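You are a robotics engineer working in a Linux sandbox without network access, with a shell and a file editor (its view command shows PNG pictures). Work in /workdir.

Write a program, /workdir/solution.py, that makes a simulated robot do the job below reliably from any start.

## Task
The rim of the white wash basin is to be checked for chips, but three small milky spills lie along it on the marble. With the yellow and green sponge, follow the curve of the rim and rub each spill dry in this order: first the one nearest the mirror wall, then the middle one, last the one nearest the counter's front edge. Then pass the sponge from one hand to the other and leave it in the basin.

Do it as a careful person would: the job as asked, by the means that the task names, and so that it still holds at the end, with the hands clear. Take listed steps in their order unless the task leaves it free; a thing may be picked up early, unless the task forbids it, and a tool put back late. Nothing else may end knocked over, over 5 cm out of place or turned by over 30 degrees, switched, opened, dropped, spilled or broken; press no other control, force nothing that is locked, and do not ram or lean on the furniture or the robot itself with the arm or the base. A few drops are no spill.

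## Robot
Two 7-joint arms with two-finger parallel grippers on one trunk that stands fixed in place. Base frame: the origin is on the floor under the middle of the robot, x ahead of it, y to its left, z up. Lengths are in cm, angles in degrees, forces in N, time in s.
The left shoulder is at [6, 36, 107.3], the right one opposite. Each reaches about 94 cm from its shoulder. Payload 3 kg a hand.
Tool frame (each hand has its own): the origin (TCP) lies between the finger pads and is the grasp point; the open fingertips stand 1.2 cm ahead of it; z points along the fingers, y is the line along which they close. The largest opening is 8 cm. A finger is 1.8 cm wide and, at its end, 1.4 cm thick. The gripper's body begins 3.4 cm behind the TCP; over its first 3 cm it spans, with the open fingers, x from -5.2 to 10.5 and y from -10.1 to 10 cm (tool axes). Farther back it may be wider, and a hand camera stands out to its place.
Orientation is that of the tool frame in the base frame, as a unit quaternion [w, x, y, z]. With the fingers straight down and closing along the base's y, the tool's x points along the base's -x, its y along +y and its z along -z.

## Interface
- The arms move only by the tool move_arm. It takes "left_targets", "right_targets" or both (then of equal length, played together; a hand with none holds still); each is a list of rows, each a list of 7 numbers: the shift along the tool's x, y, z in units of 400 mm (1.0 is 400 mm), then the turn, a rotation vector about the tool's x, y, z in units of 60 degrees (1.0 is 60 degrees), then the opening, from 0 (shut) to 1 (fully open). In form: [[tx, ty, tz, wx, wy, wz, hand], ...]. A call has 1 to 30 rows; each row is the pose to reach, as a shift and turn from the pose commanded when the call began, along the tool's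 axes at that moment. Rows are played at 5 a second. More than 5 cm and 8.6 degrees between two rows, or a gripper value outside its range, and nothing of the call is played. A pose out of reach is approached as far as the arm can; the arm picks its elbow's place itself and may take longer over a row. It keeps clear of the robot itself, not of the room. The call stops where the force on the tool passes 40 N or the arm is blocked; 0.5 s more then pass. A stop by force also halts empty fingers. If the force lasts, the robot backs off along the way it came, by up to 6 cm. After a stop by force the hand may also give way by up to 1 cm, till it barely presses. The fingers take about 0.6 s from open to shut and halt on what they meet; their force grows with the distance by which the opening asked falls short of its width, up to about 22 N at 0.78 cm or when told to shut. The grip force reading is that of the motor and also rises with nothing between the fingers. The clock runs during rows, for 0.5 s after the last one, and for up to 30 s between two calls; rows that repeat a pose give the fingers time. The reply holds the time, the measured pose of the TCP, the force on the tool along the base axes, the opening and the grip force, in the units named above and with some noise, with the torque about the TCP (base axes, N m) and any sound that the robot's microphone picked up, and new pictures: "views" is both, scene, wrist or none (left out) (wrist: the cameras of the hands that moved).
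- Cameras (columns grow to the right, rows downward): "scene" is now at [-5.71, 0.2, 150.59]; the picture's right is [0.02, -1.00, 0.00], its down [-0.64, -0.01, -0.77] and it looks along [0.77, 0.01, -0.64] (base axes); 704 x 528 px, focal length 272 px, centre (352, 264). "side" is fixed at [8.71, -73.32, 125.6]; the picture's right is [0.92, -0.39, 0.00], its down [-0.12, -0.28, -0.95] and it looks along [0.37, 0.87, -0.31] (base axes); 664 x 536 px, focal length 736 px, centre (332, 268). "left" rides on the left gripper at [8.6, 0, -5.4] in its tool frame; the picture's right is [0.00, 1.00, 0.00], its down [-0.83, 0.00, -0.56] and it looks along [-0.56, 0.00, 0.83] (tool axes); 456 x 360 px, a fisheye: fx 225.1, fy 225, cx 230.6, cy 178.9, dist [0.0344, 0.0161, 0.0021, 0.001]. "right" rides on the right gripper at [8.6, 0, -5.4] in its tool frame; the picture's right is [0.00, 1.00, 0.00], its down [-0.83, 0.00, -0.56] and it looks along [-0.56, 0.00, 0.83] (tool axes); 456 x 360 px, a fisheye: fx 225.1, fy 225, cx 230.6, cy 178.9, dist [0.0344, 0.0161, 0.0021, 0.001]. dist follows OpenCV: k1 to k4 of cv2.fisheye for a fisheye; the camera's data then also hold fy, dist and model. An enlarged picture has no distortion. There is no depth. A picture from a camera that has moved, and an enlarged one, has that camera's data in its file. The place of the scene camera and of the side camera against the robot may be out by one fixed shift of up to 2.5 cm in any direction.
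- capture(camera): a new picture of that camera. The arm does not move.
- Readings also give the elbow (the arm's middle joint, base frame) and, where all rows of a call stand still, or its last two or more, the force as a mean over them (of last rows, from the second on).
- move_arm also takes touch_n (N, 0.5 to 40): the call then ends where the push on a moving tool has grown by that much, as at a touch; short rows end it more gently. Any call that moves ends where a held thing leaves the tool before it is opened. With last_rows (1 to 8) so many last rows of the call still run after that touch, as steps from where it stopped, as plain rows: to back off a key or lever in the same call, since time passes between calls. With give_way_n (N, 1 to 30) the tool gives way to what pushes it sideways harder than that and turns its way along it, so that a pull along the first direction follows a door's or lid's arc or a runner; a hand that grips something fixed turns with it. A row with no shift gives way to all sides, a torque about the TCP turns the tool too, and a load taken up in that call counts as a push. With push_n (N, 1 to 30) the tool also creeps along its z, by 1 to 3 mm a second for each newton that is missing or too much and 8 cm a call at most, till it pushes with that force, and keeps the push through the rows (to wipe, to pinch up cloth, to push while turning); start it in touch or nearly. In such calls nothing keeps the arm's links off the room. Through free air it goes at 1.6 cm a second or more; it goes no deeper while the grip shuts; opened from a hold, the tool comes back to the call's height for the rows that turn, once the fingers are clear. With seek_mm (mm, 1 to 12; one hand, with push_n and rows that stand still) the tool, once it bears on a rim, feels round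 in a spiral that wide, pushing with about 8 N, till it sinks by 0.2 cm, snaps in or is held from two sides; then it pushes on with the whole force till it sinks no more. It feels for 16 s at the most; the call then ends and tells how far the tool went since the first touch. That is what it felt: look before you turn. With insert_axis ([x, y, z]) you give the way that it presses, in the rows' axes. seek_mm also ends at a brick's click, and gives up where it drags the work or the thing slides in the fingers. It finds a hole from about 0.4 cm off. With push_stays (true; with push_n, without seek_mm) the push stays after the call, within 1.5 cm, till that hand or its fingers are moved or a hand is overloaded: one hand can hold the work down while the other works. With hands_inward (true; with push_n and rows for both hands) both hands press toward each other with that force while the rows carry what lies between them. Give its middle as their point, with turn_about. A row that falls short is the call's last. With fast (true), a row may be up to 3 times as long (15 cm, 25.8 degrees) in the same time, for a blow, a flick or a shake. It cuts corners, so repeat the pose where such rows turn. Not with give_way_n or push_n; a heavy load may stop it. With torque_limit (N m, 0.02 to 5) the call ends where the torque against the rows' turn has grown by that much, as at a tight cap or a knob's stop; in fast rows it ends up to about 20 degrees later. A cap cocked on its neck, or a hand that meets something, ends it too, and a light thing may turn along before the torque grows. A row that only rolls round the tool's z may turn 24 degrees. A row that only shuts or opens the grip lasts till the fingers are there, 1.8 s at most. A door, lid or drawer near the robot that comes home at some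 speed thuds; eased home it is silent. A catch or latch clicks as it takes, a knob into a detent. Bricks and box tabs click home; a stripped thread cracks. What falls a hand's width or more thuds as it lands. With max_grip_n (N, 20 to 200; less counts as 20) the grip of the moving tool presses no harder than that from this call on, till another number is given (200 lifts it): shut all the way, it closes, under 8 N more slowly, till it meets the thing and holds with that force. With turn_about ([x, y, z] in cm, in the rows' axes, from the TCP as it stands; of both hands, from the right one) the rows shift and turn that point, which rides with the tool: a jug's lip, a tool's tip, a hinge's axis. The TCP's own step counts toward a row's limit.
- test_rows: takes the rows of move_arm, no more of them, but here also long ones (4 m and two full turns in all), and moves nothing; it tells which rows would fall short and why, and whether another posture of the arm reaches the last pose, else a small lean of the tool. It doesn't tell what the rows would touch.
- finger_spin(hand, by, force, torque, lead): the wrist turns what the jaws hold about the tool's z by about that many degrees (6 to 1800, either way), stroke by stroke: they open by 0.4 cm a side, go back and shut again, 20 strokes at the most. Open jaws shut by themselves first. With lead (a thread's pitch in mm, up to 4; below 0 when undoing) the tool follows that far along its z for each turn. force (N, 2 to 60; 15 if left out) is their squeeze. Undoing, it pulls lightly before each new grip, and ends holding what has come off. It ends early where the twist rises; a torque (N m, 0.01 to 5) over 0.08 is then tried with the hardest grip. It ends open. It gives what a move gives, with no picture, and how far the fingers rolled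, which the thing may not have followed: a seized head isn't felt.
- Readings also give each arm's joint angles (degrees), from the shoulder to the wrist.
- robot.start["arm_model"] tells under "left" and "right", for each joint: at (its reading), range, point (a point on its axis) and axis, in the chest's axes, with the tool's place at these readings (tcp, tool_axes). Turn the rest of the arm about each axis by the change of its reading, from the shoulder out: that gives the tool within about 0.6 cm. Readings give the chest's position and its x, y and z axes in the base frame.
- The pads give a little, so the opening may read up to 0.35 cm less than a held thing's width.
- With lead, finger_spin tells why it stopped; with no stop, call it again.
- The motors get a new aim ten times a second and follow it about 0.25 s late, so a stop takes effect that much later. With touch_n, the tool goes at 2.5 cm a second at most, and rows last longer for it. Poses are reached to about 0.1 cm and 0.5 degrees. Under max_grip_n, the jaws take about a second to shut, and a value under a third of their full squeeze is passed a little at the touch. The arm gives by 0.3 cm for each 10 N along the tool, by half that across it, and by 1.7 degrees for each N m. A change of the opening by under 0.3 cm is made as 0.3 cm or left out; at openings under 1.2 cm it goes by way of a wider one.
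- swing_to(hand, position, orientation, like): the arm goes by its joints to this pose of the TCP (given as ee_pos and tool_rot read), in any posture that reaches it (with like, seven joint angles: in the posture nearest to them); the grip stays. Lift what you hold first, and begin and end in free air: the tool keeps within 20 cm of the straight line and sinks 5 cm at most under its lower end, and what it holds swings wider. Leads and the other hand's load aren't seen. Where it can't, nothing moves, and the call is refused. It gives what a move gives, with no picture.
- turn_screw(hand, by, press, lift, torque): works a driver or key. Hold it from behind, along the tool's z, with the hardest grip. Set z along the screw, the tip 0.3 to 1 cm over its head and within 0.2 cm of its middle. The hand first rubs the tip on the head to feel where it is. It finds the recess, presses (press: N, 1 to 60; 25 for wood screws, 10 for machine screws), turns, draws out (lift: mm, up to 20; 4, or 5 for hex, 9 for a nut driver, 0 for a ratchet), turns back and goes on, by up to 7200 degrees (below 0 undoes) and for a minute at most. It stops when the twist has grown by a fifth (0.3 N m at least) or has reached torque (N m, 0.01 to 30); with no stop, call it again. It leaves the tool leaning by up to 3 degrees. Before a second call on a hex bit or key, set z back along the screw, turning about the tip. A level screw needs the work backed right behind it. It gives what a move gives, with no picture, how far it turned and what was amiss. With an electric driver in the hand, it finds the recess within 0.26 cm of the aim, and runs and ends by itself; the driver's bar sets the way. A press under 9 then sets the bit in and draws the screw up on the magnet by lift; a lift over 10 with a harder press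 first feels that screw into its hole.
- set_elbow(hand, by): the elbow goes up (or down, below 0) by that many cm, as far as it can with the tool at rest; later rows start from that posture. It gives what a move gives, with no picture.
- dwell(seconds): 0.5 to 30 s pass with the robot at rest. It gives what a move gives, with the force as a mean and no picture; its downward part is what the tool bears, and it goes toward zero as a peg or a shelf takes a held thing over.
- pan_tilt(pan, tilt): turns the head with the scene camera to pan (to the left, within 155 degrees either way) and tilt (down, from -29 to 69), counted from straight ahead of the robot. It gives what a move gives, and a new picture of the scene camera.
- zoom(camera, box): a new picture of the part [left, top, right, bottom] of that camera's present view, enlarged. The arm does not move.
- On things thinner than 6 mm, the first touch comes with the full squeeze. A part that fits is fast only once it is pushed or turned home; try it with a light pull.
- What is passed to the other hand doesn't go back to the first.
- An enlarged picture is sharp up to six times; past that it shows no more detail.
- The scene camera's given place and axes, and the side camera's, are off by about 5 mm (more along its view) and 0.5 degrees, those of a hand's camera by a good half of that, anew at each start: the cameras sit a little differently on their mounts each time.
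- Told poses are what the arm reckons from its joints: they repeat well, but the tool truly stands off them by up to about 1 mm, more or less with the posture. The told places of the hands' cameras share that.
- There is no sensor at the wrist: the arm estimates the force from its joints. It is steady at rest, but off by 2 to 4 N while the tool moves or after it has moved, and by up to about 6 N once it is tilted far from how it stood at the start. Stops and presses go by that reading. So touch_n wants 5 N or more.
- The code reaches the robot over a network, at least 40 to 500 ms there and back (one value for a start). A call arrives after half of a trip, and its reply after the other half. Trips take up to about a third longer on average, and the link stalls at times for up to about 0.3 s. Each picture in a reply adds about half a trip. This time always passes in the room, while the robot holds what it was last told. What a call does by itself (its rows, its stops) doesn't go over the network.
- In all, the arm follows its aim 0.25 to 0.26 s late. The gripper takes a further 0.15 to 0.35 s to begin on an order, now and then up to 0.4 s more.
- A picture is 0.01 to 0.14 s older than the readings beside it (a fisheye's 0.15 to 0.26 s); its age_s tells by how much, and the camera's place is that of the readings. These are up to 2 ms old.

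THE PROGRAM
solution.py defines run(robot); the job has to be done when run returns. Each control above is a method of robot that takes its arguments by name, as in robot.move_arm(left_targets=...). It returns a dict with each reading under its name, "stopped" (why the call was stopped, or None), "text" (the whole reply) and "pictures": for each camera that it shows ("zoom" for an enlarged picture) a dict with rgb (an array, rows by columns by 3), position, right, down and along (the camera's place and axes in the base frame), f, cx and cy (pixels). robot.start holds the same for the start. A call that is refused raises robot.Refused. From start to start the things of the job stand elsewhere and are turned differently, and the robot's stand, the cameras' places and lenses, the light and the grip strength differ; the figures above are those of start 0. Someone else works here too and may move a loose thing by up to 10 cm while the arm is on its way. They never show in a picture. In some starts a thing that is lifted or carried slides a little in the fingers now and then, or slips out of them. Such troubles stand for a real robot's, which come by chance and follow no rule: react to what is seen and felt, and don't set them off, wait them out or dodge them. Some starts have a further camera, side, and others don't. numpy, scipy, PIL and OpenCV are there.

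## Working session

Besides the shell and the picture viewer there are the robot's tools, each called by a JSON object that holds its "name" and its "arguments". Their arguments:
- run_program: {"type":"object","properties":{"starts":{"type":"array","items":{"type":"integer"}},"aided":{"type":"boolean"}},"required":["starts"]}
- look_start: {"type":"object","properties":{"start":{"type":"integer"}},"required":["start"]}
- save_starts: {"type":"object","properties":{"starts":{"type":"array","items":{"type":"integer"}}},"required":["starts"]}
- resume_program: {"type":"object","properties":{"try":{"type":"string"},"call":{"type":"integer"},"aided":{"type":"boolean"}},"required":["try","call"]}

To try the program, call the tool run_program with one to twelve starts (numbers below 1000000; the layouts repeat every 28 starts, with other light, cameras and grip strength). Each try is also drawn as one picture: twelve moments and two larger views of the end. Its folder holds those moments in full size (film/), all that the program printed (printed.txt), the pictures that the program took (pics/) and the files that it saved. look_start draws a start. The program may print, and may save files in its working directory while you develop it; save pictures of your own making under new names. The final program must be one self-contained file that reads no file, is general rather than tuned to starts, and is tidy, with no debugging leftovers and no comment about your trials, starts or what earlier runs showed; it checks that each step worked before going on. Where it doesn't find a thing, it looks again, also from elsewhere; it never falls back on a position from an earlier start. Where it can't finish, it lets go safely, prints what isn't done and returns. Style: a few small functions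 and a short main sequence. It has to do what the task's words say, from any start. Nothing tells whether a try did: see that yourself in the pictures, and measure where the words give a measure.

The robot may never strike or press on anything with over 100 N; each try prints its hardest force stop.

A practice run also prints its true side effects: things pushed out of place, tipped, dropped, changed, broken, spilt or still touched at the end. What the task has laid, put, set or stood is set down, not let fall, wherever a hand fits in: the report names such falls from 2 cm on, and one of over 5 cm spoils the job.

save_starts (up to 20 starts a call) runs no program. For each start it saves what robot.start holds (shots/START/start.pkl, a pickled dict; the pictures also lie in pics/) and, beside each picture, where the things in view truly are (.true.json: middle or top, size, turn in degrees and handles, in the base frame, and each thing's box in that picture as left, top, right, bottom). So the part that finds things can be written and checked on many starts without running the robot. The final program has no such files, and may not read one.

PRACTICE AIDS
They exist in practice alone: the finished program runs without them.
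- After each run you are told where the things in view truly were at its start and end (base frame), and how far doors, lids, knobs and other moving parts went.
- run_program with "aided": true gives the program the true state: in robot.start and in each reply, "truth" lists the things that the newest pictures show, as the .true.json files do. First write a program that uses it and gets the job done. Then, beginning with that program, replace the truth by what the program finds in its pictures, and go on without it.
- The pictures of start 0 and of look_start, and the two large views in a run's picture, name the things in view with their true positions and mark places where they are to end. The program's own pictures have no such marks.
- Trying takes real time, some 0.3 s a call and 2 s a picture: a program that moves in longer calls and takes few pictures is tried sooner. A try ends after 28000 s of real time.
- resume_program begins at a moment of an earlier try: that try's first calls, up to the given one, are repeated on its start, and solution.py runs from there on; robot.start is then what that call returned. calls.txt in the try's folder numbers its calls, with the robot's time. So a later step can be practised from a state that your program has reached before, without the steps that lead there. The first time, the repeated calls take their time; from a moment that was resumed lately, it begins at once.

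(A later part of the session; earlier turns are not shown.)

{"name": "run_program", "arguments": {"starts": [599816,282409,730102,94195,138523,178313,676631,112040,936753]}}

```text
start 599816: the program ran to its end; ended at 147 s after 86 calls; force stops 0; side effects: none; picture: runs/022_start599816/film.png
truly, at the start (base frame, cm): sponge middle [45.7, 25.6, 91.1]; wash basin top [51.5, -21.5, 73.8], turned -180.0 degrees; hair gel tube middle [71.2, 31.4, 101.5], turned -135.0 degrees; deodorant stick middle [71.4, 39.3, 98.5], turned -110.0 degrees; basin hot tap middle [75.5, -13.8, 95.9], turned to 0.0 degrees (shut 0.0, open 180.0); body foam can middle [76.3, 35.0, 100.3], turned -110.0 degrees; herb tonic bottle middle [75.7, 28.5, 97.9], turned -110.0 degrees; basin plug rod middle [75.4, -24.3, 95.8], slid to -0.0 (shut 0.0, open 2.0); mouthwash bottle middle [76.6, 42.5, 100.1], turned -100.0 degrees; lace pattern basket middle [75.0, 39.2, 95.9], turned 173.0 degrees; basin plug middle [51.5, -21.5, 74.8], slid to 0.8 (shut 0.0, open 0.8); basin cold tap middle [74.7, -34.2, 95.9], turned to 0.0 degrees (shut 0.0, open 180.0); dental floss card middle [71.9, 45.8, 96.8], turned -95.0 degrees; ribbed rinse cup middle [79.4, 6.2, 95.8], turned -180.0 degrees; green basin cloth middle [80.8, -21.7, 90.5], its own corners [[81.1, -14.8, 89.6], [80.9, -28.1, 89.6], [78.0, -28.9, 91.2], [77.4, -15.5, 91.0]], 34% lying open; deodorant can middle [78.2, 49.2, 97.1], turned -100.0 degrees
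truly, at the end (base frame, cm): sponge middle [50.9, -15.0, 75.4]; wash basin top [51.5, -21.5, 73.8], turned -180.0 degrees; hair gel tube middle [71.2, 31.4, 101.5], turned -135.0 degrees; deodorant stick middle [71.4, 39.3, 98.5], turned -110.0 degrees; body foam can middle [76.3, 35.0, 100.3], turned -110.0 degrees; herb tonic bottle middle [75.7, 28.5, 97.9], turned -110.0 degrees; mouthwash bottle middle [76.6, 42.5, 100.1], turned -100.0 degrees; dental floss card middle [71.9, 45.8, 96.8], turned -95.0 degrees; lace pattern basket middle [75.0, 39.2, 95.9], turned 173.0 degrees; door lever middle [22.6, 59.5, 110.0], turned to -0.0 degrees (shut 0.0, open 35.0); deodorant can middle [78.2, 49.2, 97.1], turned -100.0 degrees; lamp lead middle [76.8, 38.9, 154.2]; lamp lead middle [78.8, 37.0, 154.4]
truly, parts that move: basin hot tap turns from 0 (shut) to 180 (open) degrees: 0 at the start, 0 to 0 on the way, 0 at the end; basin plug rod slides from 0 (shut) to 20 (open) mm: -0 at the start, -0 to -0 on the way, -0 at the end; basin plug slides from 0 (shut) to 8 (open) mm: 8 at the start, 8 to 8 on the way, 8 at the end; basin cold tap turns from 0 (shut) to 180 (open) degrees: 0 at the start, 0 to 0 on the way, 0 at the end; door lever turns from 0 (shut) to 35 (open) degrees: -0 at the start, -0 to -0 on the way, -0 at the end; soap pump slides from 0 (shut) to 13 (open) mm: -0 at the start, -0 to -0 on the way, -0 at the end

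start 282409: the program ran to its end; ended at 164 s after 88 calls; force stops 0; side effects: none; picture: runs/022_start282409/film.png
truly, at the start (base frame, cm): sponge middle [48.4, 24.6, 91.1]; wash basin top [56.5, -21.5, 73.8], turned 180.0 degrees; hair gel tube middle [76.2, 31.4, 101.5], turned -135.0 degrees; basin plug rod middle [80.4, -24.3, 95.8], slid to -0.0 (shut 0.0, open 2.0); herb tonic bottle middle [80.7, 28.5, 97.9], turned -110.0 degrees; deodorant stick middle [76.4, 39.3, 98.5], turned -110.0 degrees; basin hot tap middle [80.5, -13.8, 95.9], turned to 0.0 degrees (shut 0.0, open 180.0); body foam can middle [81.3, 35.0, 100.3], turned -110.0 degrees; basin cold tap middle [79.7, -34.2, 95.9], turned to 0.0 degrees (shut 0.0, open 180.0); lace pattern basket middle [80.0, 39.2, 95.9], turned 173.0 degrees; mouthwash bottle middle [81.6, 42.5, 100.1], turned -100.0 degrees; green basin cloth middle [85.8, -21.7, 90.5], its own corners [[86.1, -14.8, 89.6], [85.9, -28.1, 89.6], [83.0, -28.9, 91.2], [82.3, -15.6, 91.0]], 34% lying open; dental floss card middle [77.0, 45.8, 96.8], turned -95.0 degrees; ribbed rinse cup middle [84.4, 6.2, 95.8], turned 180.0 degrees; basin plug middle [56.5, -21.5, 74.8], slid to 0.8 (shut 0.0, open 0.8); hair wax tin middle [85.4, 14.5, 92.3], turned -120.0 degrees
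truly, at the end (base frame, cm): sponge middle [56.3, -15.6, 75.4]; wash basin top [56.5, -21.5, 73.8], turned 180.0 degrees; hair gel tube middle [76.2, 31.4, 101.5], turned -135.0 degrees; deodorant stick middle [76.4, 39.3, 98.5], turned -110.0 degrees; body foam can middle [81.3, 35.0, 100.3], turned -110.0 degrees; herb tonic bottle middle [80.7, 28.5, 97.9], turned -110.0 degrees; mouthwash bottle middle [81.6, 42.5, 100.1], turned -100.0 degrees; lace pattern basket middle [80.0, 39.2, 95.9], turned 173.0 degrees; dental floss card middle [77.0, 45.8, 96.8], turned -95.0 degrees; door lever middle [27.6, 59.5, 110.0], turned to -0.0 degrees (shut 0.0, open 35.0); deodorant can middle [83.3, 49.1, 97.1], turned -100.0 degrees
truly, parts that move: basin plug rod slides from 0 (shut) to 20 (open) mm: -0 at the start, -0 to -0 on the way, -0 at the end; basin hot tap turns from 0 (shut) to 180 (open) degrees: 0 at the start, 0 to 0 on the way, 0 at the end; basin cold tap turns from 0 (shut) to 180 (open) degrees: 0 at the start, 0 to 0 on the way, 0 at the end; basin plug slides from 0 (shut) to 8 (open) mm: 8 at the start, 8 to 8 on the way, 8 at the end; soap pump slides from 0 (shut) to 13 (open) mm: -0 at the start, -0 to -0 on the way, -0 at the end; door lever turns from 0 (shut) to 35 (open) degrees: -0 at the start, -0 to -0 on the way, -0 at the end

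start 730102: the program ran to its end; ended at 165 s after 86 calls; force stops 0; side effects: none; picture: runs/022_start730102/film.png
truly, at the start (base frame, cm): sponge middle [50.1, 18.1, 91.1]; wash basin top [61.5, -21.5, 73.8], turned -180.0 degrees; hair gel tube middle [81.2, 31.4, 101.5], turned -135.0 degrees; deodorant stick middle [81.4, 39.3, 98.5], turned -110.0 degrees; herb tonic bottle middle [85.7, 28.5, 97.9], turned -110.0 degrees; soap pump middle [87.5, -45.2, 110.3], slid to -0.0 (shut 0.0, open 1.3); basin cold tap middle [84.7, -34.2, 95.9], turned to 0.0 degrees (shut 0.0, open 180.0); basin plug rod middle [85.4, -24.3, 95.8], slid to -0.0 (shut 0.0, open 2.0); body foam can middle [86.3, 35.0, 100.3], turned -110.0 degrees; basin hot tap middle [85.5, -13.8, 95.9], turned to 0.0 degrees (shut 0.0, open 180.0); lace pattern basket middle [85.0, 39.2, 95.9], turned 173.0 degrees; dental floss card middle [81.9, 45.8, 96.8], turned -95.0 degrees; mouthwash bottle middle [86.6, 42.5, 100.1], turned -100.0 degrees; liquid soap bottle middle [87.9, -45.6, 98.7], turned -125.0 degrees; hair wax tin middle [90.4, 14.5, 92.3], turned -120.0 degrees; ribbed rinse cup middle [89.4, 6.2, 95.8], turned -180.0 degrees
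truly, at the end (base frame, cm): sponge middle [61.1, -15.3, 75.4]; wash basin top [61.5, -21.5, 73.8], turned -180.0 degrees; hair gel tube middle [81.2, 31.4, 101.5], turned -135.0 degrees; deodorant stick middle [81.4, 39.3, 98.5], turned -110.0 degrees; body foam can middle [86.3, 35.0, 100.3], turned -110.0 degrees; herb tonic bottle middle [85.7, 28.5, 97.9], turned -110.0 degrees; mouthwash bottle middle [86.6, 42.5, 100.1], turned -100.0 degrees; dental floss card middle [81.9, 45.8, 96.8], turned -95.0 degrees; lace pattern basket middle [85.0, 39.2, 95.9], turned 173.0 degrees; door lever middle [32.6, 59.5, 110.0], turned to -0.0 degrees (shut 0.0, open 35.0); deodorant can middle [88.2, 49.2, 97.1], turned -100.0 degrees
truly, parts that move: soap pump slides from 0 (shut) to 13 (open) mm: -0 at the start, -0 to -0 on the way, -0 at the end; basin cold tap turns from 0 (shut) to 180 (open) degrees: 0 at the start, 0 to 0 on the way, 0 at the end; basin plug rod slides from 0 (shut) to 20 (open) mm: -0 at the start, -0 to -0 on the way, -0 at the end; basin hot tap turns from 0 (shut) to 180 (open) degrees: 0 at the start, 0 to 0 on the way, 0 at the end; door lever turns from 0 (shut) to 35 (open) degrees: -0 at the start, -0 to -0 on the way, -0 at the end; basin plug slides from 0 (shut) to 8 (open) mm: 8 at the start, 8 to 8 on the way, 8 at the end

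start 94195: the program ran to its end; ended at 168 s after 86 calls; force stops 0; side effects: none; picture: runs/022_start94195/film.png
truly, at the start (base frame, cm): sponge middle [52.8, 24.4, 91.1]; wash basin top [56.5, -21.5, 73.8], turned -180.0 degrees; hair gel tube middle [76.2, 31.4, 101.5], turned -135.0 degrees; herb tonic bottle middle [80.7, 28.5, 97.9], turned -110.0 degrees; deodorant stick middle [76.4, 39.3, 98.5], turned -110.0 degrees; body foam can middle [81.3, 35.0, 100.3], turned -110.0 degrees; lace pattern basket middle [80.0, 39.2, 95.9], turned 173.0 degrees; mouthwash bottle middle [81.6, 42.5, 100.1], turned -100.0 degrees; dental floss card middle [76.9, 45.8, 96.8], turned -95.0 degrees; hair wax tin middle [85.4, 14.5, 92.3], turned -120.0 degrees; ribbed rinse cup middle [84.4, 6.2, 95.8], turned -180.0 degrees; basin hot tap middle [80.5, -13.8, 95.9], turned to 0.0 degrees (shut 0.0, open 180.0); basin plug rod middle [80.4, -24.3, 95.8], slid to -0.0 (shut 0.0, open 2.0); basin plug middle [56.5, -21.5, 74.8], slid to 0.8 (shut 0.0, open 0.8); deodorant can middle [83.2, 49.2, 97.1], turned -100.0 degrees; basin cold tap middle [79.7, -34.2, 95.9], turned to 0.0 degrees (shut 0.0, open 180.0)
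truly, at the end (base frame, cm): sponge middle [56.1, -15.5, 75.4]; wash basin top [56.5, -21.5, 73.8], turned -180.0 degrees; hair gel tube middle [76.2, 31.4, 101.5], turned -135.0 degrees; deodorant stick middle [76.4, 39.3, 98.5], turned -110.0 degrees; body foam can middle [81.3, 35.0, 100.3], turned -110.0 degrees; herb tonic bottle middle [80.7, 28.5, 97.9], turned -110.0 degrees; mouthwash bottle middle [81.6, 42.5, 100.1], turned -100.0 degrees; dental floss card middle [76.9, 45.8, 96.8], turned -95.0 degrees; lace pattern basket middle [80.0, 39.2, 95.9], turned 173.0 degrees; door lever middle [27.6, 59.5, 110.0], turned to -0.0 degrees (shut 0.0, open 35.0); deodorant can middle [83.2, 49.2, 97.1], turned -100.0 degrees
truly, parts that move: basin hot tap turns from 0 (shut) to 180 (open) degrees: 0 at the start, 0 to 0 on the way, 0 at the end; basin plug rod slides from 0 (shut) to 20 (open) mm: -0 at the start, -0 to -0 on the way, -0 at the end; basin plug slides from 0 (shut) to 8 (open) mm: 8 at the start, 8 to 8 on the way, 8 at the end; basin cold tap turns from 0 (shut) to 180 (open) degrees: 0 at the start, 0 to 0 on the way, 0 at the end; door lever turns from 0 (shut) to 35 (open) degrees: -0 at the start, -0 to -0 on the way, -0 at the end; soap pump slides from 0 (shut) to 13 (open) mm: -0 at the start, -0 to -0 on the way, -0 at the end; washing machine power key slides from 0 (shut) to 4 (open) mm: -0 at the start, -0 to -0 on the way, -0 at the end; washing machine soap drawer slides from 0 (shut) to 150 (open) mm: 0 at the start, 0 to 0 on the way, 0 at the end

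start 138523: the program ran to its end; ended at 168 s after 85 calls; force stops 0; side effects: none; picture: runs/022_start138523/film.png
truly, at the start (base frame, cm): sponge middle [69.7, 26.0, 91.1]; wash basin top [61.5, -21.5, 73.8], turned 180.0 degrees; hair gel tube middle [81.2, 31.4, 101.5], turned -135.0 degrees; basin plug rod middle [85.4, -24.3, 95.8], slid to -0.0 (shut 0.0, open 2.0); deodorant stick middle [81.4, 39.3, 98.5], turned -110.0 degrees; basin hot tap middle [85.5, -13.8, 95.9], turned to 0.0 degrees (shut 0.0, open 180.0); door lever middle [32.6, 59.5, 110.0], turned to -0.0 degrees (shut 0.0, open 35.0); basin cold tap middle [84.7, -34.2, 95.9], turned to 0.0 degrees (shut 0.0, open 180.0); herb tonic bottle middle [85.7, 28.5, 97.9], turned -110.0 degrees; body foam can middle [86.3, 35.0, 100.3], turned -110.0 degrees; basin plug middle [61.5, -21.5, 74.8], slid to 0.8 (shut 0.0, open 0.8); soap pump middle [87.5, -45.3, 110.3], slid to -0.0 (shut 0.0, open 1.3); lace pattern basket middle [85.0, 39.2, 95.9], turned 173.0 degrees; dental floss card middle [82.0, 45.8, 96.8], turned -95.0 degrees; mouthwash bottle middle [86.6, 42.5, 100.1], turned -100.0 degrees
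truly, at the end (base frame, cm): sponge middle [61.5, -15.3, 75.4]; wash basin top [61.5, -21.5, 73.8], turned 180.0 degrees; hair gel tube middle [81.2, 31.4, 101.5], turned -135.0 degrees; deodorant stick middle [81.4, 39.3, 98.5], turned -110.0 degrees; body foam can middle [86.3, 35.0, 100.3], turned -110.0 degrees; herb tonic bottle middle [85.7, 28.5, 97.9], turned -110.0 degrees; mouthwash bottle middle [86.6, 42.5, 100.1], turned -100.0 degrees; dental floss card middle [82.0, 45.8, 96.8], turned -95.0 degrees; lace pattern basket middle [85.0, 39.2, 95.9], turned 173.0 degrees; door lever middle [32.6, 59.5, 110.0], turned to -0.0 degrees (shut 0.0, open 35.0); deodorant can middle [88.3, 49.1, 97.1], turned -100.0 degrees
truly, parts that move: basin plug rod slides from 0 (shut) to 20 (open) mm: -0 at the start, -0 to -0 on the way, -0 at the end; basin hot tap turns from 0 (shut) to 180 (open) degrees: 0 at the start, 0 to 0 on the way, 0 at the end; door lever turns from 0 (shut) to 35 (open) degrees: -0 at the start, -0 to -0 on the way, -0 at the end; basin cold tap turns from 0 (shut) to 180 (open) degrees: 0 at the start, 0 to 0 on the way, 0 at the end; basin plug slides from 0 (shut) to 8 (open) mm: 8 at the start, 8 to 8 on the way, 8 at the end; soap pump slides from 0 (shut) to 13 (open) mm: -0 at the start, -0 to -0 on the way, -0 at the end

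start 178313: the program ran to its end; ended at 158 s after 86 calls; force stops 0; side effects: none; picture: runs/022_start178313/film.png
truly, at the start (base frame, cm): sponge middle [53.2, 24.0, 91.1]; wash basin top [56.5, -21.5, 73.8], turned 180.0 degrees; hair gel tube middle [76.2, 31.4, 101.5], turned -135.0 degrees; basin plug rod middle [80.4, -24.3, 95.8], slid to -0.0 (shut 0.0, open 2.0); basin cold tap middle [79.7, -34.2, 95.9], turned to 0.0 degrees (shut 0.0, open 180.0); basin hot tap middle [80.5, -13.8, 95.9], turned to 0.0 degrees (shut 0.0, open 180.0); herb tonic bottle middle [80.7, 28.5, 97.9], turned -110.0 degrees; deodorant stick middle [76.4, 39.3, 98.5], turned -110.0 degrees; body foam can middle [81.3, 35.0, 100.3], turned -110.0 degrees; green basin cloth middle [85.8, -21.7, 90.5], its own corners [[86.1, -14.8, 89.6], [85.9, -28.1, 89.6], [83.0, -28.9, 91.2], [82.3, -15.6, 91.0]], 34% lying open; lace pattern basket middle [80.0, 39.2, 95.9], turned 173.0 degrees; liquid soap bottle middle [82.9, -45.6, 98.7], turned -125.0 degrees; mouthwash bottle middle [81.6, 42.5, 100.1], turned -100.0 degrees; dental floss card middle [77.0, 45.8, 96.8], turned -95.0 degrees; hair wax tin middle [85.4, 14.5, 92.3], turned -120.0 degrees; ribbed rinse cup middle [84.4, 6.2, 95.8], turned 180.0 degrees
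truly, at the end (base frame, cm): sponge middle [56.7, -15.3, 75.4]; wash basin top [56.5, -21.5, 73.8], turned 180.0 degrees; hair gel tube middle [76.2, 31.4, 101.5], turned -135.0 degrees; deodorant stick middle [76.4, 39.3, 98.5], turned -110.0 degrees; body foam can middle [81.3, 35.0, 100.3], turned -110.0 degrees; herb tonic bottle middle [80.7, 28.5, 97.9], turned -110.0 degrees; mouthwash bottle middle [81.6, 42.5, 100.1], turned -100.0 degrees; dental floss card middle [77.0, 45.8, 96.8], turned -95.0 degrees; lace pattern basket middle [80.0, 39.2, 95.9], turned 173.0 degrees; door lever middle [27.6, 59.5, 110.0], turned to -0.0 degrees (shut 0.0, open 35.0); deodorant can middle [83.3, 49.1, 97.1], turned -100.0 degrees
truly, parts that move: basin plug rod slides from 0 (shut) to 20 (open) mm: -0 at the start, -0 to -0 on the way, -0 at the end; basin cold tap turns from 0 (shut) to 180 (open) degrees: 0 at the start, 0 to 0 on the way, 0 at the end; basin hot tap turns from 0 (shut) to 180 (open) degrees: 0 at the start, 0 to 0 on the way, 0 at the end; soap pump slides from 0 (shut) to 13 (open) mm: -0 at the start, -0 to -0 on the way, -0 at the end; door lever turns from 0 (shut) to 35 (open) degrees: -0 at the start, -0 to -0 on the way, -0 at the end; basin plug slides from 0 (shut) to 8 (open) mm: 8 at the start, 8 to 8 on the way, 8 at the end

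start 676631: the program ran to its end; ended at 156 s after 88 calls; force stops 0; side effects: none; picture: runs/022_start676631/film.png
truly, at the start (base frame, cm): sponge middle [59.3, 24.6, 91.1]; wash basin top [56.5, -21.5, 73.8], turned 180.0 degrees; soap pump middle [82.5, -45.3, 110.3], slid to -0.0 (shut 0.0, open 1.3); basin plug rod middle [80.4, -24.3, 95.8], slid to -0.0 (shut 0.0, open 2.0); basin cold tap middle [79.7, -34.2, 95.9], turned to 0.0 degrees (shut 0.0, open 180.0); basin hot tap middle [80.5, -13.8, 95.9], turned to 0.0 degrees (shut 0.0, open 180.0); liquid soap bottle middle [82.9, -45.6, 98.7], turned -125.0 degrees; green basin cloth middle [85.8, -21.7, 90.5], its own corners [[86.1, -14.8, 89.6], [85.9, -28.1, 89.6], [83.0, -28.9, 91.2], [82.3, -15.6, 91.0]], 34% lying open; hair gel tube middle [76.2, 31.4, 101.5], turned -135.0 degrees; herb tonic bottle middle [80.7, 28.5, 97.9], turned -110.0 degrees; deodorant stick middle [76.4, 39.3, 98.5], turned -110.0 degrees; body foam can middle [81.3, 35.0, 100.3], turned -110.0 degrees
truly, at the end (base frame, cm): sponge middle [56.4, -15.5, 75.4]; wash basin top [56.5, -21.5, 73.8], turned 180.0 degrees; hair gel tube middle [76.2, 31.4, 101.5], turned -135.0 degrees; deodorant stick middle [76.4, 39.3, 98.5], turned -110.0 degrees; body foam can middle [81.3, 35.0, 100.3], turned -110.0 degrees; herb tonic bottle middle [80.7, 28.5, 97.9], turned -110.0 degrees; mouthwash bottle middle [81.6, 42.5, 100.1], turned -100.0 degrees; dental floss card middle [77.0, 45.8, 96.8], turned -95.0 degrees; lace pattern basket middle [80.0, 39.2, 95.9], turned 173.0 degrees; door lever middle [27.6, 59.5, 110.0], turned to -0.0 degrees (shut 0.0, open 35.0); deodorant can middle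 [83.3, 49.1, 97.1], turned -100.0 degrees
truly, parts that move: soap pump slides from 0 (shut) to 13 (open) mm: -0 at the start, -0 to -0 on the way, -0 at the end; basin plug rod slides from 0 (shut) to 20 (open) mm: -0 at the start, -0 to -0 on the way, -0 at the end; basin cold tap turns from 0 (shut) to 180 (open) degrees: 0 at the start, 0 to 0 on the way, 0 at the end; basin hot tap turns from 0 (shut) to 180 (open) degrees: 0 at the start, 0 to 0 on the way, 0 at the end; door lever turns from 0 (shut) to 35 (open) degrees: -0 at the start, -0 to -0 on the way, -0 at the end; basin plug slides from 0 (shut) to 8 (open) mm: 8 at the start, 8 to 8 on the way, 8 at the end

start 112040: the program ran to its end; ended at 147 s after 86 calls; force stops 0; side effects: none; picture: runs/022_start112040/film.png
truly, at the start (base frame, cm): sponge middle [48.7, 27.0, 91.1]; wash basin top [51.5, -21.5, 73.8], turned -180.0 degrees; hair gel tube middle [71.2, 31.4, 101.5], turned -135.0 degrees; deodorant stick middle [71.4, 39.3, 98.5], turned -110.0 degrees; body foam can middle [76.3, 35.0, 100.3], turned -110.0 degrees; herb tonic bottle middle [75.7, 28.5, 97.9], turned -110.0 degrees; mouthwash bottle middle [76.6, 42.5, 100.1], turned -100.0 degrees; lace pattern basket middle [75.0, 39.2, 95.9], turned 173.0 degrees; dental floss card middle [71.9, 45.8, 96.8], turned -95.0 degrees; deodorant can middle [78.2, 49.2, 97.1], turned -100.0 degrees; hair wax tin middle [80.4, 14.5, 92.3], turned -120.0 degrees; basin hot tap middle [75.5, -13.8, 95.9], turned to 0.0 degrees (shut 0.0, open 180.0); basin plug rod middle [75.4, -24.3, 95.8], slid to -0.0 (shut 0.0, open 2.0); ribbed rinse cup middle [79.4, 6.2, 95.8], turned -180.0 degrees; basin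 cold tap middle [74.7, -34.2, 95.9], turned to 0.0 degrees (shut 0.0, open 180.0); basin plug middle [51.5, -21.5, 74.8], slid to 0.8 (shut 0.0, open 0.8)
truly, at the end (base frame, cm): sponge middle [51.2, -15.0, 75.4]; wash basin top [51.5, -21.5, 73.8], turned -180.0 degrees; hair gel tube middle [71.2, 31.4, 101.5], turned -135.0 degrees; deodorant stick middle [71.4, 39.3, 98.5], turned -110.0 degrees; body foam can middle [76.3, 35.0, 100.3], turned -110.0 degrees; lamp lead middle [79.2, 40.0, 138.1]; herb tonic bottle middle [75.7, 28.5, 97.9], turned -110.0 degrees; mouthwash bottle middle [76.6, 42.5, 100.1], turned -100.0 degrees; dental floss card middle [71.9, 45.8, 96.8], turned -95.0 degrees; lace pattern basket middle [75.0, 39.2, 95.9], turned 173.0 degrees; door lever middle [22.6, 59.5, 110.0], turned to -0.0 degrees (shut 0.0, open 35.0); deodorant can middle [78.2, 49.2, 97.1], turned -100.0 degrees
truly, parts that move: basin hot tap turns from 0 (shut) to 180 (open) degrees: 0 at the start, 0 to 0 on the way, 0 at the end; basin plug rod slides from 0 (shut) to 20 (open) mm: -0 at the start, -0 to -0 on the way, -0 at the end; basin cold tap turns from 0 (shut) to 180 (open) degrees: 0 at the start, 0 to 0 on the way, 0 at the end; basin plug slides from 0 (shut) to 8 (open) mm: 8 at the start, 8 to 8 on the way, 8 at the end; door lever turns from 0 (shut) to 35 (open) degrees: -0 at the start, -0 to -0 on the way, -0 at the end; soap pump slides from 0 (shut) to 13 (open) mm: -0 at the start, -0 to -0 on the way, -0 at the end

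start 936753: the program ran to its end; ended at 148 s after 87 calls; force stops 0; side effects: none; picture: runs/022_start936753/film.png
truly, at the start (base frame, cm): sponge middle [50.8, 24.6, 91.1]; wash basin top [56.5, -21.5, 73.8], turned 180.0 degrees; hair gel tube middle [76.2, 31.4, 101.5], turned -135.0 degrees; deodorant stick middle [76.4, 39.3, 98.5], turned -110.0 degrees; body foam can middle [81.3, 35.0, 100.3], turned -110.0 degrees; herb tonic bottle middle [80.7, 28.5, 97.9], turned -110.0 degrees; mouthwash bottle middle [81.6, 42.5, 100.1], turned -100.0 degrees; lace pattern basket middle [80.0, 39.2, 95.9], turned 173.0 degrees; dental floss card middle [77.0, 45.8, 96.8], turned -95.0 degrees; deodorant can middle [83.3, 49.1, 97.1], turned -100.0 degrees; basin plug rod middle [80.4, -24.3, 95.8], slid to -0.0 (shut 0.0, open 2.0); basin hot tap middle [80.5, -13.8, 95.9], turned to 0.0 degrees (shut 0.0, open 180.0); hair wax tin middle [85.4, 14.5, 92.3], turned -120.0 degrees; basin cold tap middle [79.7, -34.2, 95.9], turned to 0.0 degrees (shut 0.0, open 180.0); basin plug middle [56.5, -21.5, 74.8], slid to 0.8 (shut 0.0, open 0.8); ribbed rinse cup middle [84.4, 6.2, 95.8], turned 180.0 degrees
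truly, at the end (base frame, cm): sponge middle [56.2, -15.6, 75.4]; wash basin top [56.5, -21.5, 73.8], turned 180.0 degrees; hair gel tube middle [76.2, 31.4, 101.5], turned -135.0 degrees; deodorant stick middle [76.4, 39.3, 98.5], turned -110.0 degrees; body foam can middle [81.3, 35.0, 100.3], turned -110.0 degrees; herb tonic bottle middle [80.7, 28.5, 97.9], turned -110.0 degrees; mouthwash bottle middle [81.6, 42.5, 100.1], turned -100.0 degrees; lace pattern basket middle [80.0, 39.2, 95.9], turned 173.0 degrees; dental floss card middle [77.0, 45.8, 96.8], turned -95.0 degrees; door lever middle [27.6, 59.5, 110.0], turned to -0.0 degrees (shut 0.0, open 35.0); deodorant can middle [83.3, 49.1, 97.1], turned -100.0 degrees; lamp lead middle [81.9, 38.9, 154.2]; lamp lead middle [83.8, 36.9, 154.4]
truly, parts that move: basin plug rod slides from 0 (shut) to 20 (open) mm: -0 at the start, -0 to -0 on the way, -0 at the end; basin hot tap turns from 0 (shut) to 180 (open) degrees: 0 at the start, 0 to 0 on the way, 0 at the end; basin cold tap turns from 0 (shut) to 180 (open) degrees: 0 at the start, 0 to 0 on the way, 0 at the end; basin plug slides from 0 (shut) to 8 (open) mm: 8 at the start, 8 to 8 on the way, 8 at the end; door lever turns from 0 (shut) to 35 (open) degrees: -0 at the start, -0 to -0 on the way, -0 at the end; washing machine power key slides from 0 (shut) to 4 (open) mm: -0 at the start, -0 to -0 on the way, -0 at the end; soap pump slides from 0 (shut) to 13 (open) mm: -0 at the start, -0 to -0 on the way, -0 at the end
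```

```bash
cd /workdir && cmp solution.py dev/core.py && cmp solution.py runs/022_start599816/solution.py && echo same; ls runs | tail -12; cat runs/022*/printed.txt | head
```

```text
same
019_start3028
020_start3013
021_start3013
022_start112040
022_start138523
022_start178313
022_start282409
022_start599816
022_start676631
022_start730102
022_start936753
022_start94195
```

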